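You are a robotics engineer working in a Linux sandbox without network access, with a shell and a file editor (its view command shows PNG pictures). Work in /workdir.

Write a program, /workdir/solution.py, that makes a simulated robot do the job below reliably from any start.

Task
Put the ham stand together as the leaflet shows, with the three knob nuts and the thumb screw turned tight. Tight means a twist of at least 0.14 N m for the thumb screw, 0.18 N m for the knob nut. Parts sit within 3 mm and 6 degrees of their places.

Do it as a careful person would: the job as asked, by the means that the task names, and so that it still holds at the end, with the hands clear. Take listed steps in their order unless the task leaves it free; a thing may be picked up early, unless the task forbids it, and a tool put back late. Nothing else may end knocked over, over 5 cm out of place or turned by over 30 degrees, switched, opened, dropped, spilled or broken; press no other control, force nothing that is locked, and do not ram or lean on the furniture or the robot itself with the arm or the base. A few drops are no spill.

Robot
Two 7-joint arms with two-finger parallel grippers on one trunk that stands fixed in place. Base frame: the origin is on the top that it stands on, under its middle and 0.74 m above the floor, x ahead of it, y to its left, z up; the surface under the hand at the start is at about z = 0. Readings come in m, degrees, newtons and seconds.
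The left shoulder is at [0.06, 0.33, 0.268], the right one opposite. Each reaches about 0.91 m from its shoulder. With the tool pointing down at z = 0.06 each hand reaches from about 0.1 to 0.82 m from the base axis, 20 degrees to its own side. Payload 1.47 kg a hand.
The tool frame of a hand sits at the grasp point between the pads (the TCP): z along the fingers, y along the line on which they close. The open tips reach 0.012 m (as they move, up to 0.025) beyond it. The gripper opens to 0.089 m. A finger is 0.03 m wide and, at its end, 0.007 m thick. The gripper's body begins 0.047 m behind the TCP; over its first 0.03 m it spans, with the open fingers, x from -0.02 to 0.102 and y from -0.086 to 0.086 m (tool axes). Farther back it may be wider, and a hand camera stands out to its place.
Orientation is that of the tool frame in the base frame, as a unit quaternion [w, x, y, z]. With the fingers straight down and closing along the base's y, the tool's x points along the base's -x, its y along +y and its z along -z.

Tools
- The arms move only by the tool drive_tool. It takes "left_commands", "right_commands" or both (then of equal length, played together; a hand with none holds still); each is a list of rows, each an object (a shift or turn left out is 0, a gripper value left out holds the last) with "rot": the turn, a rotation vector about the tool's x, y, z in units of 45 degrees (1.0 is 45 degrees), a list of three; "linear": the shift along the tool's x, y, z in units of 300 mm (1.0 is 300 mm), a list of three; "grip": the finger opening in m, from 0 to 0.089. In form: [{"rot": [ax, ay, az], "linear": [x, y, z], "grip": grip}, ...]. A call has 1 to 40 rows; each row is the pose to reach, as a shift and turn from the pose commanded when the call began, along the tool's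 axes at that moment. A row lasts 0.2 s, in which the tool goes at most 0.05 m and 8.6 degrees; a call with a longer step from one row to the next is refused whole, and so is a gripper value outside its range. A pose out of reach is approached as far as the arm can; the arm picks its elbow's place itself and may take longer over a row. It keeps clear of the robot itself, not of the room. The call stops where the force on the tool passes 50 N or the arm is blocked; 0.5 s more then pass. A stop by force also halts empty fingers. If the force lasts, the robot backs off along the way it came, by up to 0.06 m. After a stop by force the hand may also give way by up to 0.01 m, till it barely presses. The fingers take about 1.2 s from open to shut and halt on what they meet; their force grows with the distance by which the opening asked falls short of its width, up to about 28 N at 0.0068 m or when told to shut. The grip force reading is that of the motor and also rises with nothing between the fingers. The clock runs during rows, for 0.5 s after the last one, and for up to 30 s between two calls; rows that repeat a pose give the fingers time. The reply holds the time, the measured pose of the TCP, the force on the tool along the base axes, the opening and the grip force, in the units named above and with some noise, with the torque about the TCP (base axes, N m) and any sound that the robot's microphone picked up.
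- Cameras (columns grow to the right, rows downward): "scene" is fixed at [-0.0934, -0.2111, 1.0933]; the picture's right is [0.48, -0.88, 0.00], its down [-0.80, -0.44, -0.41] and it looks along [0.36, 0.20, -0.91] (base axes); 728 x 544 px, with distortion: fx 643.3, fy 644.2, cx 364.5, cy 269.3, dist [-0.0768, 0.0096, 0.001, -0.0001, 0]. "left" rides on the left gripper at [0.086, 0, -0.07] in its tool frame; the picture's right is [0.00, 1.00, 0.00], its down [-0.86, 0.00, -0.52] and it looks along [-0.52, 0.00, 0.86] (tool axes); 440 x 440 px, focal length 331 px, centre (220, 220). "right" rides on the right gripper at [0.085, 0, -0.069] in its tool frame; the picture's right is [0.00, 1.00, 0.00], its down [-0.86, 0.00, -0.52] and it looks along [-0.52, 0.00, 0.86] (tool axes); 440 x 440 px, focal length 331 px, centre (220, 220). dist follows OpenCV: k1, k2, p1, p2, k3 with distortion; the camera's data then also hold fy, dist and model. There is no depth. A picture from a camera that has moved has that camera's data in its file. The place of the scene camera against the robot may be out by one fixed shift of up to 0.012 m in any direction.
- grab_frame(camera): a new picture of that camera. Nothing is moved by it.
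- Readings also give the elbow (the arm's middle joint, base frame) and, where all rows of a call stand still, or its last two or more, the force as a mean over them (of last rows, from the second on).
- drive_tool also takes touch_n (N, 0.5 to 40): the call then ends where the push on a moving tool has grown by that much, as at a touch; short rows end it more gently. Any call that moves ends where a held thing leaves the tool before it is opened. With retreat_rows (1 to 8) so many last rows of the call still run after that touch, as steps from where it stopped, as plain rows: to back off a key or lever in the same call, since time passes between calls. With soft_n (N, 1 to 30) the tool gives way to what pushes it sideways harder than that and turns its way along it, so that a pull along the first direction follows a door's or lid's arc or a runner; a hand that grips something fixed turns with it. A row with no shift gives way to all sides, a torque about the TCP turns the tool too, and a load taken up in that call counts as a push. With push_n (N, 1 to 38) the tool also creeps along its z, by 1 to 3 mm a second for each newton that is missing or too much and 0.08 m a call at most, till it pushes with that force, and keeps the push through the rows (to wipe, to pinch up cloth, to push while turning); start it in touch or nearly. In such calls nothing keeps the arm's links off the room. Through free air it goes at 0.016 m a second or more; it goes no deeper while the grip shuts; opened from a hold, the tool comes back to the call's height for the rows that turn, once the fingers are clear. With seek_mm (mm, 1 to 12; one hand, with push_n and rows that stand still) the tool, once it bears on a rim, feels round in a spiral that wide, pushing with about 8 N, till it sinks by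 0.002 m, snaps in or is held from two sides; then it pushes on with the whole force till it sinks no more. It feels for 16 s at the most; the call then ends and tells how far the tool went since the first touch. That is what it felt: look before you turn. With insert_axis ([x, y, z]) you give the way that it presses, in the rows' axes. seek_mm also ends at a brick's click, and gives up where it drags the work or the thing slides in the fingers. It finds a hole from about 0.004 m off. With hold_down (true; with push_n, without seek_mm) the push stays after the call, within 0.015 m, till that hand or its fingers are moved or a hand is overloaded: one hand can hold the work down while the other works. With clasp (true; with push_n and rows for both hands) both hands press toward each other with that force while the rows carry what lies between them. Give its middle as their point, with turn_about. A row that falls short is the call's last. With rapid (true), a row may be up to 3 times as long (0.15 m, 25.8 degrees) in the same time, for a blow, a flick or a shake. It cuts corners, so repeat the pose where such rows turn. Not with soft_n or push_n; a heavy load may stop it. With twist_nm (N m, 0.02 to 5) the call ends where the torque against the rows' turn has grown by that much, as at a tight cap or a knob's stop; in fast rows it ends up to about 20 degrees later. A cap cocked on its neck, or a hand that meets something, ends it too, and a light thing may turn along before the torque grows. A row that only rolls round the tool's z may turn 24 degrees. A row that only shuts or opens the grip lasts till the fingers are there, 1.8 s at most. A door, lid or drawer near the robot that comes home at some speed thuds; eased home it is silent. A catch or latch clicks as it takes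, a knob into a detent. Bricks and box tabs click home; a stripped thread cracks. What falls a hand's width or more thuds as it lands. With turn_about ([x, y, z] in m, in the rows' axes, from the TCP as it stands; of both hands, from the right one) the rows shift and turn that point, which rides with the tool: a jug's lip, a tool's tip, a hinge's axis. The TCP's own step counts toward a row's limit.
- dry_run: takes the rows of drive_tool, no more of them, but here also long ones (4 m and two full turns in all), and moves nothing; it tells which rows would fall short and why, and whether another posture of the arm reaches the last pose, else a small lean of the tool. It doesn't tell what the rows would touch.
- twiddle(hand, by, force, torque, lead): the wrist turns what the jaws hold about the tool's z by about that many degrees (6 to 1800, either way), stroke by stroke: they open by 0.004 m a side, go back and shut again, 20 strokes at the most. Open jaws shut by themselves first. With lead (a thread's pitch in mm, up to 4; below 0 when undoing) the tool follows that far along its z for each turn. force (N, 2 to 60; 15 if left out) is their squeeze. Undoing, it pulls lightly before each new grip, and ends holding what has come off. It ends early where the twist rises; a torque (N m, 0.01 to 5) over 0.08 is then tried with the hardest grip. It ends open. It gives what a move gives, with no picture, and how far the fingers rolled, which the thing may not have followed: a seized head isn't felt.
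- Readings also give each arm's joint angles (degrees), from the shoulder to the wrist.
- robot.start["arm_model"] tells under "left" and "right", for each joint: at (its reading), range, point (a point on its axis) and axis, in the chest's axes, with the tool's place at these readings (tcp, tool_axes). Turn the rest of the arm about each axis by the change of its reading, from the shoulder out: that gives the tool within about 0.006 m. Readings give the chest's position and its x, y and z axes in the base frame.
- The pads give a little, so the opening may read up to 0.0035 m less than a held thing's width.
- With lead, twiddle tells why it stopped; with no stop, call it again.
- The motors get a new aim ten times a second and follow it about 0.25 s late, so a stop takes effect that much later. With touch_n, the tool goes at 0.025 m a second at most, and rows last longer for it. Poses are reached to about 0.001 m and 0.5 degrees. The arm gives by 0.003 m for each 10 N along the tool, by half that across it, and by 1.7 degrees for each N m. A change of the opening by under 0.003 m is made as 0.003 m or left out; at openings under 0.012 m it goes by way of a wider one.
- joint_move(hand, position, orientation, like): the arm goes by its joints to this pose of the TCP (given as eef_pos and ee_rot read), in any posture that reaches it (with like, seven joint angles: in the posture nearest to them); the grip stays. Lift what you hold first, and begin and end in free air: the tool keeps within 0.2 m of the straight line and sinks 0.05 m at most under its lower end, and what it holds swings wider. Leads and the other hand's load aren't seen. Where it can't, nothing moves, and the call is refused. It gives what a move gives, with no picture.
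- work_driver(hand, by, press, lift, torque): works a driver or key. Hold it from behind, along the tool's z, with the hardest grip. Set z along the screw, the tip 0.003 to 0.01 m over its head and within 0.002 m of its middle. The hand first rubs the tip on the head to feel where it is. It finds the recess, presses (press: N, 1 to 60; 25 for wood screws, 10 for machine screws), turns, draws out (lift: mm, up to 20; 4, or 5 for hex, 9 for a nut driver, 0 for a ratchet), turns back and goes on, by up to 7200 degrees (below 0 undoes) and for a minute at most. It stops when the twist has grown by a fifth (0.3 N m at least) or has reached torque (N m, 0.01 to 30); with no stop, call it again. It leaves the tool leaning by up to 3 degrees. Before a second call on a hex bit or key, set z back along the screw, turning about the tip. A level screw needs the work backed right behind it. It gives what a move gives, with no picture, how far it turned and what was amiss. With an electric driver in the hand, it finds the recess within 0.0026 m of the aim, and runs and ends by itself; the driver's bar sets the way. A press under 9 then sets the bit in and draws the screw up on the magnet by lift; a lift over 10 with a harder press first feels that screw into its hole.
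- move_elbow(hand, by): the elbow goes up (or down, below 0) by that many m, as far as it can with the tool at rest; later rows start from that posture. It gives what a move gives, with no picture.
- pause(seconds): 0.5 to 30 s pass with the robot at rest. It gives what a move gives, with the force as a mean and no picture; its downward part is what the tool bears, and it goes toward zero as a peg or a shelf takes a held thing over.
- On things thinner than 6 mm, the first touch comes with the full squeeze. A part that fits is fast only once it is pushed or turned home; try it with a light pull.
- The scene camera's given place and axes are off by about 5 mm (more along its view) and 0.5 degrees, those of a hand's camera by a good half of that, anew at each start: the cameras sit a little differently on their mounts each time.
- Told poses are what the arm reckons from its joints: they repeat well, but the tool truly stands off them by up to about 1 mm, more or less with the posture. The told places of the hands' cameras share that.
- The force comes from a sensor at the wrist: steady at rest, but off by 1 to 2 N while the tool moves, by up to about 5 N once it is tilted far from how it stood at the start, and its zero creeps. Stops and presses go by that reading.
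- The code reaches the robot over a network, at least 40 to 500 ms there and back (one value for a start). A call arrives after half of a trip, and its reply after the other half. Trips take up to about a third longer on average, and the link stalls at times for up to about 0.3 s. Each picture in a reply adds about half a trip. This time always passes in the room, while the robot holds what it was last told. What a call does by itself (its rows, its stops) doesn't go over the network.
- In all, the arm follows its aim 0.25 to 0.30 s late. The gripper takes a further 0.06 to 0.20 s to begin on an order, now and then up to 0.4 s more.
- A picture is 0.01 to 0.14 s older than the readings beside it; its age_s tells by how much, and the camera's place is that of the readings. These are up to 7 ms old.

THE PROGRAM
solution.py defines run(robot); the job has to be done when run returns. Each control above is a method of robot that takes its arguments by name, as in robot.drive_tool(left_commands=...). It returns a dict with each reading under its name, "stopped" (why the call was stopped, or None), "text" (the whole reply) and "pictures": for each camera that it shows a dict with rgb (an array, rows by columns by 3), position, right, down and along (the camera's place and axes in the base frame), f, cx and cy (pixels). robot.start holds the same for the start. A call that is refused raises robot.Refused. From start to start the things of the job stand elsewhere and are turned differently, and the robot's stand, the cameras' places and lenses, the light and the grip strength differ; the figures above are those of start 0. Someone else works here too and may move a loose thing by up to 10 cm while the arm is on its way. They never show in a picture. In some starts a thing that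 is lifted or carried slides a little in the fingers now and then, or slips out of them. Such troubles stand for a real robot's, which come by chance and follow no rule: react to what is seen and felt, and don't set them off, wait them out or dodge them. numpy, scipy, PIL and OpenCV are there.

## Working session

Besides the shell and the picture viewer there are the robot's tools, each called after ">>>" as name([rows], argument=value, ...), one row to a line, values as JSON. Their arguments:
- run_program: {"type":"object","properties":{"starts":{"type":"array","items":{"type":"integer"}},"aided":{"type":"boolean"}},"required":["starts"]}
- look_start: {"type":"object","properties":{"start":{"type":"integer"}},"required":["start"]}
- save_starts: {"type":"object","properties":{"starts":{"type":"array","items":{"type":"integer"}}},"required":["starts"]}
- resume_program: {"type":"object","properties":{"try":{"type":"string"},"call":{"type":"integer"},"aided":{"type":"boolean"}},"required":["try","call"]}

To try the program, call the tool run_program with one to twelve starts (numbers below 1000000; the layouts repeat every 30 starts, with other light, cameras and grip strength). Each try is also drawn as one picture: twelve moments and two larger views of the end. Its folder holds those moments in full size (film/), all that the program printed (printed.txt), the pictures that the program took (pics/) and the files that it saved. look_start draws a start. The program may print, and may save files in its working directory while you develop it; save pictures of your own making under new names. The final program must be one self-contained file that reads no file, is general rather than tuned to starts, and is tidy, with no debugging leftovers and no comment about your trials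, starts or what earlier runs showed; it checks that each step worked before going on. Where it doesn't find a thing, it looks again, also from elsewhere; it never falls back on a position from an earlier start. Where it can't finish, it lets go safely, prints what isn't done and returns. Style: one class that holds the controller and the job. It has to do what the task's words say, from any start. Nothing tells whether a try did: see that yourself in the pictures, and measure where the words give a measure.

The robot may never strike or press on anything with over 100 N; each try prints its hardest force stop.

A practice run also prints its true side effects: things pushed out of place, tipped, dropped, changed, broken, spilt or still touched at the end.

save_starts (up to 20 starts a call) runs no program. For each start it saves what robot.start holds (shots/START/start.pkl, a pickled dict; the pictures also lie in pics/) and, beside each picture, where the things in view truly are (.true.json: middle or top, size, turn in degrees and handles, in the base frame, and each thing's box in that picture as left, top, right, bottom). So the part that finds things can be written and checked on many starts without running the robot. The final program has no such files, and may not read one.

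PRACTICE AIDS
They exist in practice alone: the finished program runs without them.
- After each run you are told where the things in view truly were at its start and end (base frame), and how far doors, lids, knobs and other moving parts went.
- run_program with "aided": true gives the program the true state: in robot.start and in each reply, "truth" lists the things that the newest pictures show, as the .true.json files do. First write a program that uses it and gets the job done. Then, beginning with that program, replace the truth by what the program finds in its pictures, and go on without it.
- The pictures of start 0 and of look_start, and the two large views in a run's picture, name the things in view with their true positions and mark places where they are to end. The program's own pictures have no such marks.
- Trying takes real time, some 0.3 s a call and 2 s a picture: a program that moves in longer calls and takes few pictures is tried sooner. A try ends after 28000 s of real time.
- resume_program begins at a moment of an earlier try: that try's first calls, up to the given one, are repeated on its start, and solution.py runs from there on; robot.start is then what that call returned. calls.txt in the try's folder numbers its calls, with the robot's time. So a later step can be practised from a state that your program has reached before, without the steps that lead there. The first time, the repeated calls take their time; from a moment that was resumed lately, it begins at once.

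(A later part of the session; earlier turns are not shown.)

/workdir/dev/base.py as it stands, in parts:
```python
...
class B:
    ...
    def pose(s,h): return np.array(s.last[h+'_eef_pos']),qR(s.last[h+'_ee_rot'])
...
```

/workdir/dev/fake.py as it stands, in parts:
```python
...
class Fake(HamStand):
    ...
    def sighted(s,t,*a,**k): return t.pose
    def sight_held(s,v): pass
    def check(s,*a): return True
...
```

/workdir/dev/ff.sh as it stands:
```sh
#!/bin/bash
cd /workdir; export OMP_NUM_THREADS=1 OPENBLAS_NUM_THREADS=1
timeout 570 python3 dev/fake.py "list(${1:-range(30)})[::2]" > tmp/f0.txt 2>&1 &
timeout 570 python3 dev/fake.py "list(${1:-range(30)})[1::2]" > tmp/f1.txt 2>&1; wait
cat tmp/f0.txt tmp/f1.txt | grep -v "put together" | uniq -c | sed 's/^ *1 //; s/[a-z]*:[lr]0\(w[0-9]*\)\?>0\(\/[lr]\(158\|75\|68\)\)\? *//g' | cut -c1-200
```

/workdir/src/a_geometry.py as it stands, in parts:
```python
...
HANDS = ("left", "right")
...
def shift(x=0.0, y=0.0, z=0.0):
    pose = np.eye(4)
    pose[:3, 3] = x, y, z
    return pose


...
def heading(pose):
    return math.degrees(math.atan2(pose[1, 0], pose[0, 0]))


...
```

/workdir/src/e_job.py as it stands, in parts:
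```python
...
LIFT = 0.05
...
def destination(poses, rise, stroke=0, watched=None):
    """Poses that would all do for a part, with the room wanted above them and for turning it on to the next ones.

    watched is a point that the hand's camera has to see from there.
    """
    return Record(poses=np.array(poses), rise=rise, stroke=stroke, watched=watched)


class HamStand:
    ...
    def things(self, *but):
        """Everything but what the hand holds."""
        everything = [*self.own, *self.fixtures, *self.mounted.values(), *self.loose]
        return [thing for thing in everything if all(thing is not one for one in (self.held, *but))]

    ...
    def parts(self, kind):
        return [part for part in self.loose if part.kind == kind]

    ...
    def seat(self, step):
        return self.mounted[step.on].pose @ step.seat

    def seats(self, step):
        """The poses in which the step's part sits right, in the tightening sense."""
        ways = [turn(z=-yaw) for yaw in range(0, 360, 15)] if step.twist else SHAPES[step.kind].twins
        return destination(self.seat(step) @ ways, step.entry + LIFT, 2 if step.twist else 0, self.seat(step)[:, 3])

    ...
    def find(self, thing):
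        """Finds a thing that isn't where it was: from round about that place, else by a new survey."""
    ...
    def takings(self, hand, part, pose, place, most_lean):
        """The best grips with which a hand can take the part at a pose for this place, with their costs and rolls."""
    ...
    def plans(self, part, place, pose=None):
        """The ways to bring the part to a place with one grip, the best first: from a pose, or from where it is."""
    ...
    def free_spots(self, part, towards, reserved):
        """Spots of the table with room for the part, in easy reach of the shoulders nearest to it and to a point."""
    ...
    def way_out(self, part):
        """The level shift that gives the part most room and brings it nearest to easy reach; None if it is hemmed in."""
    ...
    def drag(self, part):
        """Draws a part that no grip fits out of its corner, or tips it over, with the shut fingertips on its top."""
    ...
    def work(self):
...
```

```bash
cd /workdir && cat dev/debug.py dev/stress.py dev/sm.py dev/sl.py dev/ed.py dev/data.py
```

```text
# ===== development logging =====
import pickle, time, traceback, sys
KINDS={'ham stand board':'board','column':'column','square arm':'arm','hoop':'hoop','cradle block':'block','swivel cradle':'cradle','drip dish':'dish','knob nut':'nut','thumb screw':'screw','leaflet':'leaflet'}
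class Spy:
    def __init__(s,r): s._r=r; s.start=r.start; s.Refused=r.Refused; s.n=0; s.f=open('dbg.txt','w'); s.truth=[]; s.tw=[]; s.t0=time.time()
    def say(s,*a): print(*a,file=s.f,flush=True)
    def __getattr__(s,name):
        f=getattr(s._r,name)
        def g(**kw):
            s.n+=1
            try: o=f(**kw)
            except s.Refused as e: s.say(s.n,name,'REFUSED',e); raise
            if name=='grab_frame': s.truth=o.get('truth') or []; s.say(s.n,'pic',kw['camera']); return o
            h=s.job.hand; who=[]; fr=sys._getframe()
            while fr:
                if fr.f_code.co_name in('feel','fingers','travel','move','park','strokes','tighten','straighten','vantage','set_in','grasp','release','put_down','make_room','screw_down','pick') and fr.f_code.co_name not in who: who.append(fr.f_code.co_name)
                fr=fr.f_back
            s.tw.append(o[h+'_torque'][2])
            if o['time_s']>CAP: raise TimeoutError('time cap')
            rows=kw.get(h+'_commands',[]); opt={k:(v if not isinstance(v,float) else round(v,2)) for k,v in kw.items() if k in('touch_n','push_n','seek_mm','twist_nm','soft_n')}
            extra={k:v for k,v in o.items() if not k.startswith(('left_','right_','chest','text','truth','pic','stopped','time_s')) and 'joints allow' not in k}
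            s.say(s.n,f"{o['time_s']:.0f}s",name[:5],'<'.join(who[:2]),h[0],len(rows),opt or '',np.round(np.array(o[h+'_eef_pos'])*1000,1).tolist(),'y%.1f'%heading(Rotation.from_quat(np.roll(o[h+'_ee_rot'],-1)).as_matrix()),'F',o.get(h+'_mean force',o[h+'_contact_force']),'T',o[h+'_torque'],'w',o[h+'_width'],o[h+'_gripper_force'],'j',[round(a) for a in o[h+'_joint angles'][1:4]],(o['stopped'] or '').replace('; the commanded pose is now the measured one',''),extra or '')
            return o
        return g
class Debug(HamStand):
    def __init__(s,r):
        super().__init__(Spy(r)); s.robot.job=s; s.say=s.robot.say; s.fits=[]; s.views={}
    def look(s):
        v=super().look(); v.n=s.robot.n; v.truth=s.robot.truth
        s.views[v.n]=dict(hand=s.hand,told=v.told,tool=v.tool,focal=v.focal,centre=v.centre,error=v.camera.error,table=getattr(v.camera,'table',None),width=v.width,held=[(r.kind,r.pose) for r in v.riders[1:]],truth=v.truth)
        return v
    def find(s,thing):
        rec=dict(kind=thing.kind,prior=thing.pose,first=s.robot.n,others=[(t.kind,t.pose) for t in s.things(thing)],outline=s.outline,find=True); s.fits.append(rec); s.say('-- find',len(s.fits)-1,thing.kind,np.round(thing.pose[:3,3]*1000).tolist())
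        try: super().find(thing)
        finally: rec['last']=s.robot.n
        rec['pose']=thing.pose; s.robot.truth=[t for n,v in s.views.items() if n>rec['first'] for t in v['truth']]
        s.say('   found',not thing.lost,np.round(moved(thing.pose,thing.shape.middle)*1000).tolist(),s.err(thing.kind,thing.pose))
    def err(s,kind,pose):
        sh=SHAPES[kind]; p=moved(pose,sh.corners); c=moved(pose,sh.middle)
        T=[t for t in s.robot.truth if KINDS.get(t['name'])==kind]
        if not T: return ''
        t=min(T,key=lambda t:math.dist(t['centre'],c)); m=360/sh.turns
        return 'err %s yaw%.0f tilt %.0f/%s'%(np.round((c-t['centre'])*1000,1).tolist(),(heading(pose)-t['yaw']+m/2)%m-m/2,math.degrees(math.acos(np.clip(pose[2,2],-1,1))),t['tilt'])
    def sighted(s,thing,views,unsure,wider,pivot=None):
        fs=[fitted(thing,views,s.things(),one,pivot) for one in(unsure,wider)]
        pose=super().sighted(thing,views,unsure,wider,pivot)
        d=lambda p:'%s %.1fd'%(np.round((moved(p,thing.shape.middle)-moved(thing.pose,thing.shape.middle))*1000,1).tolist(),apart(p,thing.pose)[1])
        s.say('   fit',len(s.fits),thing.kind,'held' if pivot is not None else '','%.2f/%.2f L%.0f'%(fs[0].support,fs[1].support,fs[0].length),*(['NONE'] if pose is None else [d(pose),s.err(thing.kind,pose)]))
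        for v in views: s.views[v.n].update(error=v.camera.error,table=v.camera.table,held=[(r.kind,r.pose) for r in v.riders[1:]])
        s.fits.append(dict(kind=thing.kind,prior=thing.pose,pose=pose,views=[v.n for v in views],others=[(t.kind,t.pose) for t in s.things(thing)],unsure=unsure,wider=wider,pivot=pivot,truth=s.robot.truth,near=fs[0].pose,far=fs[1].pose))
        return pose
    def take_stock(s,views):
        t=time.process_time(); ok=super().take_stock(views); s.robot.truth=[t for v in views for t in v.truth]
        s.say('STOCK',ok,'cpu %.1f'%(time.process_time()-t))
        for t in s.things()[3:]: s.say('   ',t.kind,np.round(t.pose[:3,3]*1000,1).tolist(),'%.0f'%heading(t.pose),'%.2f'%getattr(t,'support',0),s.err(t.kind,t.pose))
        return ok
    def advance(s,step):
        s.say('== STEP',step.name,'after call',s.robot.n)
        try: return super().advance(step)
        except RuntimeError as e: s.say('!! TROUBLE',e); raise
        finally: pickle.dump((s.views,s.fits),open('fits.pkl','wb'))
    def mount(s,step):
        if s.mounted and step.on not in s.mounted: return True
        ok=super().mount(step)
        if not ok:
            s.say('!!!! FAILED',step.name); print('FAILED',step.name)
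            if s.held: s.put_back()
        return True
    def grasp(s,part,plan):
        s.say('-- grasp',part.kind,plan.hand,'lean %.0f > %.0f'%(lean(part.pose@plan.grip.pose),lean(plan.pose@plan.grip.pose)),'w',plan.grip.width); super().grasp(part,plan)
    def above(s,step):
        a=super().above(step); off=inverse(s.seat(step))@s.held.pose
        if getattr(s,'_n',0)!=s.robot.n: s._n=s.robot.n; s.say('   above',np.round(off[:3,3]*1000,1).tolist())
        return a
    def sits(s,step,views,slack):
        m=super().sits(step,views,slack); off=inverse(s.seat(step))@s.mounted[step.name].pose; s.say('   misfit',step.name,np.round(off[:3,3]*1000,1).tolist(),'%.1f'%heading(off),m); return m
    def tighten(s,*a):
        s.robot.tw=[]; r=super().tighten(*a); s.say('   TW',r,s.robot.tw[3:]); return r
    def straighten(s,b):
        r=super().straighten(b); s.say('   STRAIGHT',r,'%.1f'%heading(inverse(s.mounted['board'].pose)@b.pose)); return r
_new_view=new_view
def new_view(picture,camera,position,width):
    v=_new_view(picture,camera,position,width); v.width=width; return v
def run(robot):
    job=Debug(robot)
    try: job.work()
    except Exception: job.say(traceback.format_exc()); print(traceback.format_exc()[-600:])
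    job.say('END',job.state['time_s'],'wall',round(time.time()-job.robot.t0))
TRIES=8; CAP=1550


# ===== practice only: lets parts fall on purpose, and leaves the knobs loose =====
_Debug=Debug
class Debug(_Debug):
    def __init__(s,r):
        super().__init__(r); s.rng=np.random.default_rng(int(abs(sum(r.start['left_eef_pos'])*1e4+r.start['pictures']['left']['rgb'].sum())))
        s.drops={st.name:1 for st in STEPS}; s.drops.update({'second knob nut':0,'drip dish':2,'swivel cradle':2}); s.surveys=0
    def screw_down(s,step):
        hand,arc=s.arc(step,s.seat(step),s.things(s.mounted[step.name])); s.say('   arc',hand,len(arc))
        if len(arc)<5: s.at_a_loss('no room to turn')
    def check(s,step,views,slack): return super().check(step,views,step.entry+.002 if step.twist else slack)
    def survey(s):
        if 'board' in s.mounted:
            s.say('!! NOT FOUND'); s.surveys+=1
            lost=[t for t in s.loose if t.lost]
            for t in lost:   # go on with the true place as an obstacle only
                s.loose=[o for o in s.loose if o is not t]
            raise GiveUp()
        super().survey()
    def mount(s,step):
        try: return super().mount(step)
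        except GiveUp: s.say('!!!! FAILED',step.name); print('GAVE UP',step.name); return True
    def set_in(s,step,way):
        if not s.drops[step.name]: return super().set_in(step,way)
        s.drops[step.name]-=1; part=s.held
        goal=shift(z=step.entry+LIFT)@s.seats(step).poses[way]@part.grip.pose
        rows=route(s.arms[s.hand],s.tool(),goal,s.balls(),s.things()+s.parked(s.hand),0.0)
        if not rows: return super().set_in(step,way)
        fine=[p for pair in zip([s.tool(),*rows],rows) for p in between(*pair,1)]
        bearers=[s.mounted['board']]+[t for t in s.fixtures if t.kind!='leaflet']
        over=[k for k,p in enumerate(fine) if k>0 and min(box_distance(t,moved(p@inverse(part.grip.pose),part.shape.middle)[None]*(1,1,0))[0] for t in bearers)<0.02]
        u=s.rng.random(); w=part.grip.width
        if u<.25 or not over:
            s.travel(goal)
            if u<.08: s.move(shift(z=.008-LIFT)@goal)
            rows=[s.tool()]; ops=[w+.004]; kind='hover'
        else:
            k=s.rng.choice(over); rows=(fine+[fine[-1]]*2)[:k+2]; ops=[None]*k+[w+.004]*2; kind='way %d/%d'%(k,len(fine))
        s.held=None; s.drive(rows,ops); s.fingers(max(0,w-SQUEEZE)); part.pose=s.tool()@inverse(part.grip.pose); part.lost=True
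        s.say('-- DROP',part.kind,kind); raise RuntimeError('slipped (on purpose)')
class GiveUp(Exception): pass
TRIES=7; CAP=1200
# compact summary of a try: no stroke lines
import sys,re
for d in sys.argv[2:]:
    pat=sys.argv[1]; on=False; print('#####',d)
    for l in open(f'/workdir/runs/{d}/dbg.txt'):
        l=l.rstrip()
        if l.startswith('== STEP'): on=bool(re.search(pat,l))
        if not on or re.match(r'\d+ pic',l) or re.search('strokes|tighten',l): continue
        l=re.sub(r'stopped in row (\d+) \(\w+ hand\): ',r'STOP\1 ',l).replace('the force on the tool changed by as much as was asked','touch')
        l=re.sub(r"; the commanded pose.*?(\{|$)",r' \1',l); l=re.sub(r"\{'stops so far.*",'',l); l=re.sub(r"\{'\w+ hand out of reach, approached as far as the arm can': ",'SHORT ',l)
        l=re.sub(r' T \[.*?\]','',l).replace(', ',' ').replace('drive ','').replace("'",'')
        print(l[:250])
# what follows each slip
import sys,re
for d in sys.argv[1:]:
    L=open(f'/workdir/runs/{d}/dbg.txt').read().splitlines(); on=0
    for l in L:
        if 'TROUBLE' in l and re.search('slipped|left the tool|not where|not seen',l): on=2; print('##',d,l[:80]); continue
        if on and l.startswith('== STEP'): continue
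        if on and (l.startswith(('-- grasp','STOCK','!!','   fit','   found')) or 'vantage' in l and 'joint' not in l):
            print('  ',re.sub(r' F \[.*','',l).replace(', ',' ')[:150])
            if l.startswith('-- grasp'): on=1
            elif on==1 and l.startswith('   fit'): on=0
def sub(name,*pairs):
    p=f'/workdir/src/{name}.py'; s=open(p).read()
    for a,b in zip(pairs[::2],pairs[1::2]):
        assert s.count(a)==1,(s.count(a),a)
        s=s.replace(a,b)
    open(p,'w').write(s)
def span(name,a,b,new):
    p=f'/workdir/src/{name}.py'; s=open(p).read(); assert s.count(a)==1,(s.count(a),a); i=s.index(a); j=s.index(b,i+1) if b else len(s)
    open(p,'w').write(s[:i]+new+s[j:])
import pickle,glob,json,sys,time,os
def src(*names):
    for n in names: exec(compile(open(f'/workdir/src/{n}.py').read(),f'/workdir/src/{n}.py','exec'),globals())
KIND={'ham stand board':'board','column':'column','square arm':'arm','hoop':'hoop','cradle block':'block','swivel cradle':'cradle','drip dish':'dish','knob nut':'nut','thumb screw':'screw','leaflet':'leaflet'}
SURVEYS=sorted(glob.glob('/workdir/runs/009_*')+[d for d in glob.glob('/workdir/runs/011_*') if not d.endswith('start0')]+glob.glob('/workdir/runs/012_*'),key=lambda d:int(d.split('start')[1])%30)
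def survey(d):
    log=pickle.load(open(d+'/log.pkl','rb')); pics=[]; T={}
    for n,kw,o in log[:14]:
        for t in o.get('truth',[]): T[(t['name'],tuple(t['centre']))]=t
        if n=='grab_frame' and kw['camera']!='scene': pics.append((kw['camera'],o['pictures'][kw['camera']]))
    return log[0][2],pics,list(T.values())
def truepose(t):
    return shift(t['centre'][0],t['centre'][1],t['foot_top_z'][0])@turn(z=t['yaw'])
def quatpose(p,q): 
    T=shift(*p); T[:3,:3]=Rotation.from_quat(list(q[1:])+list(q[:1])).as_matrix(); return T
def views_of(d,upto=14):
    log=pickle.load(open(d+'/log.pkl','rb')); st=log[0][2]; cams={h:Record(error=np.eye(4),table=None,mount=inverse(quatpose(st[h+'_eef_pos'],st[h+'_ee_rot']))@picture_pose(st['pictures'][h]) if h in st['pictures'] else None) for h in HANDS}
    for c in cams.values():
        if c.mount is None: c.mount=shift(.086,0,-.07)@turn(-24.39,-24.37,87.55)
    pass; V=[]; T={}
    for i,(n,kw,o) in enumerate(log[:upto]):
        if 'left_eef_pos' in o: last=o
        for t in o.get('truth',[]): T[(t['name'],tuple(t['centre']))]=t
        if n=='grab_frame' and kw['camera']!='scene':
            h=kw['camera']; v=new_view(o['pictures'][h],cams[h],last[h+'_eef_pos'],last[h+'_width']); v.hand=h; v.call=i; v.truth=o.get('truth'); V.append(v)
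    for h in HANDS:
        if any(v.hand==h for v in V): cams[h].table=table_light([v for v in V if v.hand==h][:8])
    for v in V: v.colours=colour_shares(v)
    return V,cams,list(T.values())
def overlay(v,things,k=2,crop=None,gamma=True):
    im=v.rgb[:,:,::-1]; im=(np.sqrt(im/255.)*255).astype(np.uint8) if gamma else im.copy()
    im=cv2.resize(im,None,fx=k,fy=k,interpolation=cv2.INTER_CUBIC)
    for t in things:
        s=edge_samples(v,t,[o for o in things+v.riders if o is not t],3)
        if s:
            for q in projected(v,s.points)[0]: cv2.circle(im,tuple(np.round(((q+.5)*k-.5)*16).astype(int)),14,(255,0,255),-1,cv2.LINE_AA,4)
    if crop is not None:
        c=np.clip(projected(v,crop[0])[0],crop[1]/2,440-crop[1]/2); a=((c-crop[1]/2)*k).astype(int); im=im[a[1]:a[1]+crop[1]*k,a[0]:a[0]+crop[1]*k]
    return im
def tile(ims,cols,out='/workdir/tmp/a.png'):
    ims=list(ims)+[ims[0]*0]*(-len(ims)%cols)
    cv2.imwrite(out,np.vstack([np.hstack(ims[i:i+cols]) for i in range(0,len(ims),cols)]))
```

```bash
cd /workdir && cat src/c_vision.py
```

```text
# ----------------------------------------------------------------------------------------- seeing

# Log red / green, log blue / green and a range of log brightness, all against the table's green.
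PALETTE = (("green", 0.0, 0.0, -0.9, 0.5), ("black", 0.19, 0.24, -4.0, -0.45), ("black", 0.08, 0.08, -4.0, -1.15),
           ("grey", 0.21, 0.21, -0.25, 2.0), ("wood", 0.43, -0.09, 0.05, 1.0), ("orange", 0.51, -0.1, -1.5, -0.15),
           ("brown", 0.51, 0.03, -1.5, -0.35), ("red", 0.85, 0.2, -1.5, 0.5))
ALIKE = {"mirror": {"grey": 1.0}, "grey": {"grey": 1.0, "wood": 0.6, "orange": 0.6, "brown": 0.6, "black": 0.6},
         "wood": {"wood": 1.0, "orange": 0.6}, "orange": {"orange": 1.0, "wood": 0.7, "brown": 0.7},
         "brown": {"brown": 1.0, "orange": 0.8}, "black": {"black": 1.0}, "red": {"red": 1.0}}
STANDS_OUT = {"mirror": ("wood", "orange", "brown"), "brown": ("wood", "orange"), "orange": ("wood", "orange"),
              "black": ("wood", "orange", "brown", "mirror"), "red": ("wood", "orange", "brown", "mirror", "black")}
FAINT = 0.016  # the step in felt brightness that counts as half an edge
CELL = 0.004  # of the map of the table
CORNER = np.array([-0.2, -1.0])
CELLS = (275, 500)


def spread(x, y, z, about_x, about_y, about_z):
    """How unsure a pose is, from millimetres and degrees."""
    return np.r_[np.array([x, y, z]) * MM, np.radians([about_x, about_y, about_z])]


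def log_light(rgb):
    return np.log(cv2.GaussianBlur(rgb.astype(np.float32), (0, 0), 0.8) + 5)


def table_light(views):
    """The log colour of the table, which is the greenest fifth of these views."""
    light = np.vstack([log_light(view.rgb).reshape(-1, 3)[::7] for view in views])
    green = light @ (-1, 2, -1)
    return np.median(light[green > np.percentile(green, 80)], 0)


def colour_shares(view):
    """For each colour of the palette, how likely each pixel has it."""
    light = log_light(view.rgb) - view.camera.table
    red, blue, bright = np.minimum(light[..., 0] - light[..., 1], 0.85), light[..., 2] - light[..., 1], light.mean(2)
    misfits = np.array([((red - a) ** 2 + (blue - b) ** 2) / 0.06 ** 2 + (bright - np.clip(bright, low, high)) ** 2 / 0.1 ** 2
                        for _, a, b, low, high in PALETTE])
    odds = np.exp((misfits.min(0) - misfits) / 2)
    shares = {}
    for (colour, *_), share in zip(PALETTE, odds / odds.sum(0)):
        shares[colour] = shares.get(colour, 0) + share
    return shares


def eye_pose(view):
    return view.told @ view.camera.error


def projected(view, points):
    """The pixels of these points, and their depths."""
    seen = moved(inverse(eye_pose(view)), points)
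    return seen[..., :2] / np.maximum(seen[..., 2:], 0.01) * view.focal + view.centre, seen[..., 2]


def flattened(view, picture, corner, cell, size, height):
    """A picture of this view laid onto the level plane at a height; columns run along x, rows along y."""
    plane = inverse(eye_pose(view)) @ [[cell, 0, corner[0]], [0, cell, corner[1]], [0, 0, height], [0, 0, 1]]
    lens = np.array([[view.focal, 0, view.centre[0]], [0, view.focal, view.centre[1]], [0, 0, 1]])
    flat = cv2.warpPerspective(picture, lens @ plane[:3], size, flags=cv2.INTER_LINEAR | cv2.WARP_INVERSE_MAP)
    flat[plane[2, 0] * np.arange(size[0]) + plane[2, 1] * np.arange(size[1])[:, None] + plane[2, 2] < 0.01] = 0
    return flat


def silhouette(view, solids, margin):
    """The pixels that these convex solids cover, each given by its corners."""
    mask = np.zeros(view.rgb.shape[:2], np.uint8)
    for corners in solids:
        pixels, depth = projected(view, corners)
        if depth.min() > 0:
            cv2.fillConvexPoly(mask, cv2.convexHull(np.round(pixels).astype(np.int32)), 1)
    return cv2.dilate(mask, np.ones((2 * margin + 1,) * 2)) > 0


def table_map(views):
    """Which cells of the map show the bare table in these views."""
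    green = sum(flattened(view, colour_shares(view)["green"], CORNER, CELL, CELLS, 0.0) > 0.7 for view in views)
    return cv2.morphologyEx((green > 0).astype(np.uint8), cv2.MORPH_OPEN, np.ones((7, 7)))


def table_outline(bare):
    """The convex outline of the table, from the large patches of its map."""
    _, labels, stats, _ = cv2.connectedComponentsWithStats(bare)
    large = 1 + np.flatnonzero(stats[1:, cv2.CC_STAT_AREA] > 0.1 * stats[1:, cv2.CC_STAT_AREA].max())
    return cv2.convexHull(cv2.findNonZero(np.isin(labels, large).astype(np.uint8)))[:, 0] * CELL + CORNER


def evidence(view, colour, known, outline):
    """For each pixel: what it says for a thing of this colour, what it says just beside one, and whether it counts."""
    eye = eye_pose(view)
    rows, columns = np.indices(view.rgb.shape[:2])
    rays = np.dstack([columns - view.centre[0], rows - view.centre[1], np.full(rows.shape, view.focal)]) @ eye[:3, :3].T
    ground = (eye[:2, 3] + rays[..., :2] * eye[2, 3] / np.maximum(-rays[..., 2:], 1e-3) - CORNER) / CELL
    table = cv2.fillConvexPoly(np.zeros(CELLS[::-1], np.uint8), np.round((outline - CORNER) / CELL).astype(np.int32), 1)
    counts = cv2.remap(table, ground.astype(np.float32), None, cv2.INTER_NEAREST) > 0
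    colours = view.colours
    own, bare = sum(share * colours[name] for name, share in ALIKE[colour].items()), colours["green"]
    for thing in known + view.riders:
        solids, backdrop = [moved(thing.pose, corners) for corners in thing.shape.solids], thing.shape.colour
        if backdrop not in STANDS_OUT.get(colour, ("wood",)):
            counts &= ~silhouette(view, solids, 2)
        elif backdrop in ("mirror", "black"):
            counts &= ~silhouette(view, solids, 2) | (own > 0.5)
        else:
            dull = colours["orange"] + colours["brown"] * (colour != "brown" or backdrop != "wood")
            wooden = silhouette(view, solids, 2) * (colours["wood"] + dull)
            if backdrop == "wood" and colour in ("black", "brown"):  # dark things take on the hue of its bright top
                tinged = silhouette(view, [solids[0][4:]], 0) * dull
                own, wooden = np.maximum(own, tinged), wooden - tinged
            own, bare = own * (1 - wooden), np.maximum(bare, wooden)
    near = cv2.dilate(own, np.ones((3, 3)))
    return (np.dstack([1.3 * near - 0.7 * bare * (1 - near) - 0.3, -own, np.ones(own.shape)]) * counts[..., None]).astype(np.float32)


def likely_spots(model, views, clues, heights):
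    """The four points, at these heights, where the views agree best on a patch of this thing's colour."""
    maps = [sum(flattened(view, clue, CORNER, CELL, CELLS, height) for view, clue in zip(views, clues)) for height in heights]
    storeys = np.array([sum(weight * cv2.GaussianBlur(-one[..., 1] / np.maximum(one[..., 2], 2), (0, 0), size * model.radius / CELL)
                            for size, weight in ((0.3, 1.0), (1.0, -0.8))) for one in maps])
    own, spots = storeys.max(0), []
    peaks = own * (own == cv2.dilate(own, np.ones((7, 7))))
    while len(spots) < 4 and peaks.max() > 0.015:
        row, column = np.unravel_index(peaks.argmax(), peaks.shape)
        spots.append(np.r_[CORNER + (column * CELL, row * CELL), heights[storeys[:, row, column].argmax()]])
        cv2.circle(peaks, (int(column), int(row)), round((0.012 + 0.5 * model.radius) / CELL), 0, -1)
    return spots


def painted(model, pose, eye, corner, cell, size, height):
    """The thing as the eye sees it against a level plane: 2 where its colour shows, 1 where another may."""
    points = moved(pose, model.rings) - eye
    flat = eye[:2] + points[:, :2] * (eye[2] - height) / np.maximum(-points[:, 2:], 0.01)
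    pixels = np.round((flat - corner) / cell * 8).astype(np.int32)
    sights, normals = moved(pose, model.centres) - eye, model.normals @ pose[:3, :3].T
    facing = (unit(sights) * normals).sum(1)
    plain = model.plain
    if model.colour == "mirror":
        plain = unit(sights)[:, 2] - 2 * facing * normals[:, 2] > -0.3
    picture = np.zeros((size, size), np.uint8)
    for face in np.argsort(-np.linalg.norm(sights, axis=1)):
        if facing[face] < 0:
            cv2.fillPoly(picture, [pixels[model.ends[face]:model.ends[face + 1]]], 1 + int(plain[face]), shift=3)
    return picture


def matched(model, poses, span, views, clues, rises=(0.0,)):
    """These poses, each shifted by up to span and by one of the rises till its picture agrees best with the views.

    The best comes first. area is how much of the thing the views show, share how far they bear that out (1 at best).
    """
    centre = moved(poses[0], model.middle)
    cell = max(1.3 * MM, model.radius / 22)
    half, play = round(1.35 * model.radius / cell) + 4, round(span / cell)
    corner, size = centre[:2] - half * cell, fft.next_fast_len(2 * (half + play) + 1, True)
    flats = np.array([[flattened(view, clue, corner - play * cell, cell, (size, size), centre[2] + rise)
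                       for view, clue in zip(views, clues)] for rise in rises]).transpose(0, 1, 4, 2, 3)
    used = np.argsort(-flats[:, :, 2].sum((0, 2, 3)))[:3]
    eyes, spectra = [eye_pose(views[k])[:3, 3] for k in used], fft.rfft2(flats[:, used, :2])
    found = []
    for pose in poses:
        pictures = [painted(model, pose, eye, corner, cell, 2 * half + 1, centre[2]) for eye in eyes]
        patterns = np.array([[picture == 2, (cv2.dilate(picture, np.ones((7, 7))) > 0) & (picture == 0)]
                             for picture in pictures], np.float32)
        gains = fft.irfft2((spectra * fft.rfft2(patterns, (size, size)).conj()).sum((1, 2)), (size, size))
        gains = gains[:, :2 * play + 1, :2 * play + 1]
        gains[moved(pose, model.corners)[:, 2].min() + rises < -0.004 - 0.1 * model.radius] = -1e9
        storey, row, column = np.unravel_index(gains.argmax(), gains.shape)
        shown = flats[storey, used, 2, row:row + 2 * half + 1, column:column + 2 * half + 1] * patterns[:, 0]
        area = max(shown.sum(), 0.6 * patterns[0, 0].sum(), 1)
        found.append(Record(pose=shift((column - play) * cell, (row - play) * cell, rises[storey]) @ pose,
                            area=area, share=gains.max() / area))
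    return sorted(found, key=lambda match: -match.share * match.area)


def resting_matches(model, spot, views, clues):
    """For each way that the thing can rest, the best match near a spot."""
    found = []
    for way, rest in enumerate(model.rests):
        yaws = np.arange(0, 360 / (model.turns if way == 0 else 1), 15)
        match = matched(model, [shift(*spot) @ turn(z=yaw) @ rest for yaw in yaws], 0.012 + 0.6 * model.radius, views, clues)[0]
        if match.share > 0.1:
            middle = moved(match.pose, model.middle)
            found.append(matched(model, [swung(match.pose, middle, yaw) for yaw in range(-9, 10, 3)],
                                 0.004 + 0.15 * model.radius, views, clues)[0].pose)
    return found


def tumbled_matches(model, spot, views, clues):
    """The best matches near a spot that differ from each other, with the thing turned any way."""
    poses = [shift(*spot) @ turn(z=yaw) @ turn(y=tilt) @ turn(z=spin) @ shift(*-model.middle)
             for tilt in range(0, 181, 18) for yaw in range(0, 360, 18)
             for spin in np.linspace(0, 360 / model.turns, math.ceil(0.1 + 19.8 * math.sin(math.radians(tilt)) / model.turns), False)]
    stride, found = 0.003 + 0.08 * model.radius, []
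    for match in matched(model, poses, 0.012 + 0.5 * model.radius, views, clues, stride * np.arange(-2, 5))[:300]:
        if len(found) < 12 and all(apart(match.pose @ twin, other.pose)[1] > 30 for other in found for twin in model.twins):
            found.append(match)
    for angle in (9, 4):
        found = [matched(model, [swung(match.pose, moved(match.pose, model.middle), *spin)
                                 for spin in itertools.product((0, -angle, angle), repeat=3)],
                         stride, views, clues, stride * angle / 18 * np.arange(-1, 2))[0] for match in found]
    return [match.pose for match in found if match.share > 0]


def hidden(points, eye, things):
    """Which points have one of the things between them and the eye."""
    covered = np.zeros(len(points), bool)
    sights = unit(points - eye)
    for thing in things:
        offset = moved(thing.pose, thing.shape.middle) - eye
        near = np.flatnonzero(np.linalg.norm(np.cross(sights, offset), axis=1) < thing.shape.radius)
        planes = thing.shape.planes
        local = inverse(thing.pose)
        start = moved(local, points[near]) @ planes[..., :3].transpose(0, 2, 1) + planes[:, None, :, 3] + 0.3 * MM
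        end = (planes[..., :3] @ moved(local, eye) + planes[..., 3] + 0.3 * MM)[:, None]
        crossing = start / np.where(start == end, 1e-12, start - end)
        enter = np.where(start > 0, np.where(end > 0, 2, crossing), 0).max(2)
        leave = np.where(end > 0, crossing, 1).min(2)
        covered[near] |= (enter < leave).any(0)
    return covered


def edge_samples(view, thing, others, reach):
    """The thing's edges that this view should show, each with the edges that lie across it in the picture."""
    eye = eye_pose(view)
    edges = thing.shape.edges
    sights = moved(inverse(thing.pose), eye[:3, 3]) - edges[:, :3]
    one, other = (sights * edges[:, 6:9]).sum(1) > 0, (sights * edges[:, 9:12]).sum(1) > 0
    points = moved(thing.pose, edges[:, :3])
    pixels, depth = projected(view, points)
    shown = np.where(edges[:, 13] > 0, one ^ other, one | other) & (depth > 0.02)
    shown &= ((pixels > 3) & (pixels < np.array(view.rgb.shape[1::-1]) - 4)).all(1)
    shown[shown] = ~hidden(points[shown], eye[:3, 3], [thing] + [other for other in others if other is not thing])
    if not shown.any():
        return None
    edges, points, pixels, depth, contour = edges[shown], points[shown], pixels[shown], depth[shown], (one ^ other)[shown]
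    slopes = (view.focal * eye[:3, :2].T - (pixels - view.centre)[..., None] * eye[:3, 2]) / depth[:, None, None]
    along = (slopes @ (edges[:, 3:6] @ thing.pose[:3, :3].T)[..., None])[..., 0]
    across = unit(along)[:, ::-1] * (-1, 1)
    offsets = np.arange(-reach - 1, reach + 1.1, 0.5)
    line = pixels[:, None] + offsets[:, None] * across[:, None]
    light = sum(cv2.remap(view.light, (line + step * unit(along)[:, None]).astype(np.float32), None, cv2.INTER_CUBIC,
                          borderMode=cv2.BORDER_REPLICATE) for step in (-1.5, 0, 1.5)).clip(0) / 3
    change, felt = (np.linalg.norm(profile[:, 2:] - profile[:, :-2], axis=2) for profile in (light, light ** 0.23))
    before, peak, after = change[:, :-2], change[:, 1:-1], change[:, 2:]
    strength = np.where((peak > before) & (peak >= after), 1 - FAINT ** 2 / (felt[:, 1:-1] ** 2 + FAINT ** 2), 0)
    places = offsets[2:-2] + 0.25 * np.clip((after - before) / np.maximum(2 * peak - before - after, 1e-9), -2, 2)
    best = np.argsort(-strength, axis=1)[:, :3 + reach // 3]
    return Record(points=points, slopes=(across[:, None] @ slopes)[:, 0], contour=contour,
                  lengths=np.linalg.norm(along, axis=1) * edges[:, 12],
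                  places=np.take_along_axis(places, best, 1), strengths=np.take_along_axis(strength, best, 1))


def joined(samples):
    return Record(**{name: np.concatenate([vars(sample)[name] for sample in samples]) for name in vars(samples[0])})


def levers(samples, pivot):
    """How far each sample moves across its edge, in pixels, for a small shift and turn of this frame."""
    return np.hstack([samples.slopes @ pivot[:3, :3], np.cross(samples.points - pivot[:3, 3], samples.slopes) @ pivot[:3, :3]])


def stepped(step):
    return shift(*step[:3]) @ turn(*np.degrees(step[3:]))


def best_step(samples, lever, unsure, step, starts, widths):
    """The step, out from these starts, that lays the samples best on the picture's edges without straying far."""
    weights = samples.lengths * np.where(samples.contour, 0.25, 0.15)
    every = np.arange(len(weights))
    limit = math.ceil(np.abs(samples.places).max() + 2 * widths[0])
    offsets = np.arange(-limit, limit + 0.1, 0.25)
    for width in widths:
        pulls = samples.strengths[:, None] * np.exp(-0.5 * ((offsets[:, None] - samples.places[:, None]) / width) ** 2)
        aims, pulls = np.take_along_axis(samples.places, pulls.argmax(2), 1), pulls.max(2) * weights[:, None]
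        for repeat in range(4):
            cells = np.clip(np.round(((starts - step) @ lever.T + limit) * 4).astype(int), 0, len(offsets) - 1)
            merit = pulls[every, cells].sum(1) - 0.5 * ((starts / unsure) ** 2).sum(1)
            kept = np.argsort(-merit)[:40]
            starts, cells = starts[kept], cells[kept]
            if repeat < 3:
                pulled = lever.T * (pulls[every, cells] / width ** 2)[:, None]
                starts = np.linalg.solve(pulled @ lever + np.diag(unsure ** -2),
                                         pulled @ (aims[every, cells] + lever @ step)[..., None])[..., 0]
    return starts[0]


def fitted(thing, views, others, unsure, pivot=None):
    """The thing's pose by its edges. unsure is along and about the pivot's axes: upright ones at its foot if none.

    support is the share of its edges that the pictures show there, length how many pixels of them are in view.
    """
    if pivot is None:
        pivot = shift(*moved(thing.pose, thing.shape.middle)[:2], moved(thing.pose, thing.shape.corners)[:, 2].min())
    trial = Record(**{**vars(thing), "support": 0.0, "length": 0.0})
    nearest = min(np.linalg.norm(moved(thing.pose, thing.shape.middle) - view.told[:3, 3]) for view in views)
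    stray = (unsure[:3].max() + 0.5 * unsure[3:].max() * thing.shape.radius) * views[0].focal / nearest
    step, chance = np.zeros(6), np.random.default_rng(0)
    for reach, count in ((int(np.clip(2.5 * stray, 4, 45)), 1500), (6, 1), (3, 1), (3, 0)):
        samples = [edge_samples(view, trial, [other for other in [*others, *view.riders] if other is not thing], reach)
                   for view in views]
        if not any(samples):
            return trial
        samples = joined([sample for sample in samples if sample])
        if count:
            starts = step + chance.normal(size=(count, 6)) * unsure * np.linspace(0, 1.4, count)[:, None]
            step = best_step(samples, levers(samples, pivot @ shift(*step[:3])), unsure, step, starts,
                             np.geomspace(max(reach / 6, 1.0), 0.8, 2 + reach // 15))
            trial.pose = pivot @ stepped(step) @ inverse(pivot) @ thing.pose
    weights = samples.lengths * np.where(samples.contour, 1.0, 0.6)
    trial.length = weights.sum()
    trial.support = weights @ (samples.strengths * np.exp(-0.5 * samples.places ** 2)).max(1) / trial.length
    return trial


def calibrate(views, things):
    """Finds how a camera really sits on its hand, from its fingers and from things that several of its views show."""
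    camera, fingers = views[0].camera, views[0].riders[0]
    seen = fitted(fingers, views[:1], [], spread(3, 3, 3, 0.01, 0.01, 0.01), fingers.pose).pose
    camera.error = inverse(views[0].told) @ fingers.pose @ inverse(seen) @ eye_pose(views[0])
    things = [Record(shape=thing.shape, pose=thing.pose) for thing in things]
    unsure = np.concatenate([spread(3, 3, 3, 0.25, 0.25, 0.25)] + [spread(5, 5, 0.5, 0.1, 0.1, 2)] * len(things))
    done = np.zeros(len(unsure))
    for reach in (9, 5, 3):
        parts, rows = [], []
        for view in views:
            shown = [*things, view.riders[0]]
            for k, thing in enumerate(shown):
                samples = edge_samples(view, thing, shown, reach)
                if samples:
                    lever = np.zeros((len(samples.points), len(shown) + 1, 6))
                    lever[:, 0], lever[:, 1 + k] = -levers(samples, eye_pose(view)), levers(samples, thing.pose)
                    parts.append(samples)
                    rows.append(lever[:, :-1].reshape(len(lever), -1))
        total = best_step(joined(parts), np.vstack(rows), unsure, done, done[None], (reach / 2.5, reach / 4))
        steps, done = (total - done).reshape(-1, 6), total
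        camera.error = camera.error @ stepped(steps[0])
        for thing, step in zip(things, steps[1:]):
            thing.pose = thing.pose @ stepped(step)


def picture_pose(picture):
    return frame([picture["right"], picture["down"], picture["along"]], picture["position"])


def new_view(picture, camera, position, width):
    """A hand camera's picture, taken with the TCP at this position. Its riders are what goes along with the hand."""
    tool = picture_pose(picture) @ inverse(camera.mount)
    tool[:3, 3] = position
    light = cv2.GaussianBlur((picture["rgb"].astype(np.float32) / 255) ** 2.2, (0, 0), 0.6)
    return Record(rgb=picture["rgb"], light=light, colours=None, camera=camera, told=tool @ camera.mount,
                  focal=picture["f"], centre=np.array([picture["cx"], picture["cy"]]) - 0.5,
                  tool=tool, riders=[Record(shape=finger_shape(round(width, 4)), pose=tool)])


def floor_at(spot, known):
    """The point of the table, or of the board's top, that would bear a loose thing at this spot."""
    over = any(depth_outside(thing.shape.planes, moved(inverse(thing.pose), np.array([[*spot[:2], 0.01]]))).min() < 0
               for thing in known if thing.kind == "board")
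    return np.r_[spot[:2], 0.026 * over]


def settled(thing, known, tolerance):
    """The nearest pose in which the thing rests on what is under it, if that is within a tolerance; else its own."""
    model = thing.shape
    pose = max((thing.pose @ twin for twin in model.twins), key=lambda one: round(one[2, 2]))
    rest = max((rest @ twin for rest in model.rests for twin in model.twins), key=lambda one: one[2, :3] @ pose[2, :3])
    level = turn(z=heading(pose @ inverse(rest))) @ rest
    level = shift(*floor_at(moved(pose, model.middle), known) - moved(level, model.middle) * (1, 1, 0)) @ level
    return level if np.abs(moved(level - pose, model.corners)).max() < tolerance else pose


def best_fit(kind, resting, tumbled, views, clues, known):
    """The best fit from some poses that rest on a level and some that may not, with a merit of up to 3."""
    model, fits = SHAPES[kind], []
    loose = 2 + 30 * model.radius
    for pose, flip in itertools.product(resting, (0, 180) if kind in ("board", "block", "tray") else (0,)):
        guess = thing_at(kind, swung(pose, moved(pose, model.middle), flip))
        fits.append(fitted(guess, views, known, spread(loose, loose, 1.5, 0.5, 0.5, 4)))
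        fits[-1].pose = settled(fits[-1], known, 1.0)
        fits[-1].bonus = 0.08 if tumbled else 0.2 * (pose[2, 2] > 0.99)
    for pose in tumbled:
        fits.append(fitted(thing_at(kind, pose), views, known, spread(3, 3, 3, 4, 4, 4), shift(*moved(pose, model.middle))))
        fits[-1].pose, fits[-1].bonus = settled(fits[-1], known, 0.002), 0.0
    for fit in fits:
        match = matched(model, [fit.pose], 0.004 + 0.03 * model.radius, views, clues)[0]
        fit.area, fit.share = match.area, match.share
        fit.merit = fit.share + 2 * (fit.support * fit.length + 40) / (fit.length + 100)
    area, length = max(fit.area for fit in fits), max(1, *[fit.length for fit in fits])
    return max(fits, key=lambda fit: fit.share * fit.area / area + 2 * (fit.support - 0.5) * fit.length / length + fit.bonus)


def searched(kind, views, known, outline, guesses=None):
    """The best match for a thing of this kind among what the known things leave unexplained, or None.

    Given a list of guesses at its pose, even an empty one, the thing may also lie tilted or on top of others.
    """
    model, fallen = SHAPES[kind], guesses is not None
    for view in views:
        view.colours = view.colours or colour_shares(view)
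    clues = [evidence(view, model.colour, known, outline) for view in views]
    heights = min(model.middle[2], 0.02) + np.array([0, 0.025, 0.05] if fallen else [0])
    groups = [(resting_matches(model, floor_at(spot, known), views, clues), tumbled_matches(model, spot, views, clues) if fallen else [])
              for spot in likely_spots(model, views, clues, heights)]
    fits = [best_fit(kind, *group, views, clues, known) for group in groups + [([], guesses or [])] if any(map(len, group))]
    searched.fits = fits
    return max((fit for fit in fits if fit.merit > 1.65), key=lambda fit: fit.merit, default=None)
```

```bash
cd /workdir && sed -i 's/^    def sight_held(s,v): pass/    def sight_held(s,v): pass\n    def sight_seat(s,*a): pass/' dev/fake.py && dev/ff.sh
```

```text
0 772s cpu9 
2 789s cpu9 cra:r45w4>61 
4 828s cpu10 cra:r45w4>table0 
6 960s cpu15 blo:r0>table0 dis:r0w2>table0 scr:r0>table0 boa:r0(140,0) col:l15>15 scr:r0>table0 
8 809s cpu10 scr:r48>15/r158 
10 795s cpu10 scr:r30>30/r158 
12 803s cpu10 /r60 scr:l30>30/l158 
14 785s cpu11 boa:r0(30,0) col:l15>15 scr:l15>15/l158 
16 758s cpu9 
18 917s cpu12 blo:r0>table0 dis:r0w56>table0 boa:r0(40,0) col:l15>15 /l60 scr:r15>15/l158 
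20 802s cpu9 
22 751s cpu11 
24 761s cpu10 cra:r22w44>30 
26 773s cpu11 nut:r15>15/r158 scr:l15>15/l158 
28 771s cpu10 nut:r15>15/r158 scr:r15>15/r158 
1 791s cpu10 blo:r30>30 nut:l15>15/l158 cra:r15w44>15 
3 817s cpu10 cra:r15w44>15 
Traceback (most recent call last):
  File "/workdir/dev/fake.py", line 63, in <module>
    t=time.time(); f=Fake(n); f.work(); print(n,f'{f.t:.0f}s cpu{time.time()-t:.0f}',' '.join(f.ev),flush=True)
                              ~~~~~~^^
  File "/workdir/src/e_job.py", line 805, in work
    left = list(itertools.dropwhile(self.mount, STEPS))
  File "/workdir/src/e_job.py", line 795, in mount
    if self.advance(step):
       ~~~~~~~~~~~~^^^^^^
  File "/workdir/src/e_job.py", line 779, in advance
    self.get_ready(step)
    ~~~~~~~~~~~~~~^^^^^^
  File "/workdir/src/e_job.py", line 773, in get_ready
    self.find(lost[0])
    ~~~~~~~~~^^^^^^^^^
  File "/workdir/src/e_job.py", line 325, in find
    found = views and searched(thing.kind, views, self.things(*along), self.outline, guesses)
                      ~~~~~~~~^^^^^^^^^^^^^^^^^^^^^^^^^^^^^^^^^^^^^^^^^^^^^^^^^^^^^^^^^^^^^^^
  File "/workdir/src/c_vision.py", line 400, in searched
    view.colours = view.colours or colour_shares(view)
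                   ^^^^^^^^^^^^
AttributeError: 'types.SimpleNamespace' object has no attribute 'colours'
```

```bash
cd /workdir && python3 - <<'P'
s=open('dev/fake.py').read()
s=s.replace("    def sight_held(s,v): pass","    def sight_held(s,v): pass\n    def find(s,t): s.ev.append('FIND'+t.kind); t.lost=False\n    def drag(s,p):\n        st=s.way_out(p); s.ev.append('DRAG'+p.kind); super().drag(p); p.pose=shift(*st)@p.pose")
open('dev/fake.py','w').write(s)
P
export OMP_NUM_THREADS=1 OPENBLAS_NUM_THREADS=1; python3 dev/fake.py "[5]" & python3 dev/fake.py "[7,11,13,15,23,25,27,29]"; wait
```

```text
The ham stand is put together.
5 817s cpu12 boa:r0(40,0) col:l0>0 nut:r0>0/r68 nut:l0>0/l60 DRAGblock FINDblock blo:l0>0 nut:l0>0/l158 cra:l0w44>0 arm:l0>0 hoo:l0>0 scr:l0>0/l158 dis:r0w2>0
The ham stand is put together.
7 886s cpu24 col:l30>30 nut:l45>table0 nut:l0>table0 nut:r0>0/r75 nut:l0>0/l60 blo:r0>0 nut:l0>0/l158 cra:r0w44>0 arm:l0>0 hoo:l0>0 scr:l0>0/l158 dis:r0w2>0
The ham stand is put together.
11 815s cpu10 col:r15>15 nut:r0>0/r68 nut:r0>0/r68 blo:r0>0 nut:l0>0/l158 cra:r30w4>table52 cra:r22w44>30 arm:l0>0 hoo:l0>0 scr:r0>0/r158 dis:r0w2>0
The ham stand is put together.
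13 787s cpu9 col:l15>15 nut:r0>0/r75 nut:r0>0/r60 blo:r0>0 nut:l0>0/l158 cra:r0w44>0 arm:l0>0 hoo:l0>0 scr:l0>0/l158 dis:r0w2>0
The ham stand is put together.
15 785s cpu11 col:l30>30 nut:r0>0/r68 nut:l0>0/l68 blo:l0>0 nut:l0>0/l158 cra:l0w44>0 arm:l0>0 hoo:l0>0 scr:l15>15/l158 dis:r0w2>0
The ham stand is put together.
23 729s cpu11 col:r30>30 nut:r0>0/r75 nut:r0>0/r75 blo:l0>0 nut:l15>15/l158 cra:r15w44>15 arm:r0>0 hoo:r0>0 scr:r0>0/r158 dis:r0w2>0
The ham stand is put together.
25 827s cpu11 blo:r0>table0 boa:r0(120,0) col:l15>15 nut:r0>0/r68 nut:r0>0/r68 blo:r0>0 nut:l0>0/l158 cra:l0w44>0 arm:l0>0 hoo:l0>0 scr:l0>0/l158 dis:r0w2>0
The ham stand is put together.
27 889s cpu13 blo:l0>table0 nut:l0>table0 boa:r0(80,0) col:l15>15 nut:r0>0/r75 nut:r0>0/r75 blo:r0>0 nut:r30>30/r158 cra:l0w44>0 arm:l0>0 hoo:l0>0 scr:l30>30/l158 dis:r0w2>0
The ham stand is put together.
29 823s cpu11 col:l30>30 nut:r0>0/r68 nut:l0>0/l60 blo:l0>0 nut:l0>0/l158 cra:r15w44>15 arm:l0>0 hoo:l0>0 scr:r30>30/r158 dis:r0w2>0
```

```bash
cd /workdir && grep -n "grasp block" -A3 runs/020_*start*/dbg.txt | grep -i "grasp block" | head -30; ls runs | tail -14; cat > dev/q1.py <<'P'
exec(open('/workdir/dev/fake.py').read().split("if __name__")[0])
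class F(Fake):
    def fetch(s,step):
        if step.kind=='block':
            p=s.parts('block')[0]; print('margin',s.margin,np.round(p.pose[:3,3],3),heading(p.pose),len(s.plans(p,s.seats(step))),[len(s.takings(h,p,p.pose,destination([p.pose],LIFT),66)) for h in HANDS], len(s.free_spots(p,s.seat(step)[:3,3],[])))
            print([(t.kind,np.round(t.pose[:3,3],3).tolist(),round(heading(t.pose))) for t in s.things(p)])
        super().fetch(step)
f=F(5); f.work(); print(f.ev)
P
OMP_NUM_THREADS=1 python3 dev/q1.py
```

```text
runs/020_start126/dbg.txt:44:-- grasp block right lean 0 > 0 w 0.05
runs/020_start126/dbg.txt:264:-- grasp block right lean 0 > 0 w 0.05
runs/020_start126/dbg.txt:283:-- grasp block right lean 0 > 0 w 0.05
runs/020_start126/dbg.txt:306:-- grasp block right lean 0 > 0 w 0.05
runs/020_start129/dbg.txt:215:-- grasp block left lean 0 > 0 w 0.05
runs/020_start130/dbg.txt:162:-- grasp block left lean 0 > 0 w 0.05
runs/020_start134/dbg.txt:195:-- grasp block left lean 0 > 0 w 0.05
runs/020_start134/dbg.txt:219:-- grasp block left lean 0 > 0 w 0.05
runs/020_start137/dbg.txt:198:-- grasp block left lean 0 > 0 w 0.05
runs/020_start138/dbg.txt:44:-- grasp block right lean 0 > 0 w 0.05
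runs/020_start138/dbg.txt:258:-- grasp block right lean 0 > 0 w 0.05
runs/020_start138/dbg.txt:306:-- grasp block right lean 0 > 0 w 0.05
runs/020_start138/dbg.txt:315:-- grasp block left lean 6 > 0 w 0.05
runs/020_start138/dbg.txt:367:-- grasp block left lean 0 > 0 w 0.05
runs/020_start139/dbg.txt:165:-- grasp block right lean 30 > 30 w 0.05
runs/020_start141/dbg.txt:240:-- grasp block left lean 0 > 0 w 0.05
runs/020_start144/dbg.txt:195:-- grasp block left lean 0 > 0 w 0.05
runs/020_start145/dbg.txt:44:-- grasp block right lean 0 > 0 w 0.05
runs/020_start145/dbg.txt:257:-- grasp block right lean 0 > 0 w 0.05
runs/020_start145/dbg.txt:282:-- grasp block right lean 0 > 0 w 0.05
runs/020_start147/dbg.txt:45:-- grasp block left lean 0 > 0 w 0.05
runs/020_start147/dbg.txt:231:-- grasp block left lean 0 > 0 w 0.05
019_start145
019_start147
020_start125
020_start126
020_start129
020_start130
020_start134
020_start137
020_start138
020_start139
020_start141
020_start144
020_start145
020_start147
margin 0.002 [ 0.037 -0.161  0.   ] -106.35628303344464 0 [0, 0] 5
[('pole', [0.0, 0.0, 0.0], 0), ('mount', [0.06, 0.33, 0.0], 0), ('mount', [0.06, -0.33, 0.0], 0), ('leaflet', [0.613, 0.145, 0.001], -91), ('tray', [0.27, -0.187, 0.0], 0), ('rack', [0.254, 0.574, 0.0], 0), ('board', [0.281, 0.179, -0.0], -87), ('column', [0.274, 0.314, 0.026], -87), ('nut', [0.214, 0.311, 0.031], 33), ('nut', [0.334, 0.317, 0.031], 33), ('arm', [0.204, 0.575, 0.004], -90), ('hoop', [0.289, 0.573, 0.006], -90), ('dish', [0.476, -0.15, 0.0], 139), ('cradle', [0.344, -0.238, 0.0], 60), ('screw', [0.099, -0.043, 0.0], 17), ('nut', [0.371, 0.446, 0.0], 43)]
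margin 0.0 [ 0.037 -0.161  0.   ] -106.35628303344464 0 [0, 0] 5
[('pole', [0.0, 0.0, 0.0], 0), ('mount', [0.06, 0.33, 0.0], 0), ('mount', [0.06, -0.33, 0.0], 0), ('leaflet', [0.613, 0.145, 0.001], -91), ('tray', [0.27, -0.187, 0.0], 0), ('rack', [0.254, 0.574, 0.0], 0), ('board', [0.281, 0.179, -0.0], -87), ('column', [0.274, 0.314, 0.026], -87), ('nut', [0.214, 0.311, 0.031], 33), ('nut', [0.334, 0.317, 0.031], 33), ('arm', [0.204, 0.575, 0.004], -90), ('hoop', [0.289, 0.573, 0.006], -90), ('dish', [0.476, -0.15, 0.0], 139), ('cradle', [0.344, -0.238, 0.0], 60), ('screw', [0.099, -0.043, 0.0], 17), ('nut', [0.371, 0.446, 0.0], 43)]
margin -0.002 [ 0.107 -0.161  0.   ] -106.35628303344464 1 [23, 12] 5
[('pole', [0.0, 0.0, 0.0], 0), ('mount', [0.06, 0.33, 0.0], 0), ('mount', [0.06, -0.33, 0.0], 0), ('leaflet', [0.613, 0.145, 0.001], -91), ('tray', [0.27, -0.187, 0.0], 0), ('rack', [0.254, 0.574, 0.0], 0), ('board', [0.281, 0.179, -0.0], -87), ('column', [0.274, 0.314, 0.026], -87), ('nut', [0.214, 0.311, 0.031], 33), ('nut', [0.334, 0.317, 0.031], 33), ('arm', [0.204, 0.575, 0.004], -90), ('hoop', [0.289, 0.573, 0.006], -90), ('dish', [0.476, -0.15, 0.0], 139), ('cradle', [0.344, -0.238, 0.0], 60), ('screw', [0.099, -0.043, 0.0], 17), ('nut', [0.371, 0.446, 0.0], 43)]
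The ham stand is put together.
['boa:r0(40,0)', 'col:l0>0', 'nut:r0>0/r68', 'nut:l0>0/l60', 'DRAGblock', 'FINDblock', 'blo:l0>0', 'nut:l0>0/l158', 'cra:l0w44>0', 'arm:l0>0', 'hoo:l0>0', 'scr:l0>0/l158', 'dis:r0w2>0']
```

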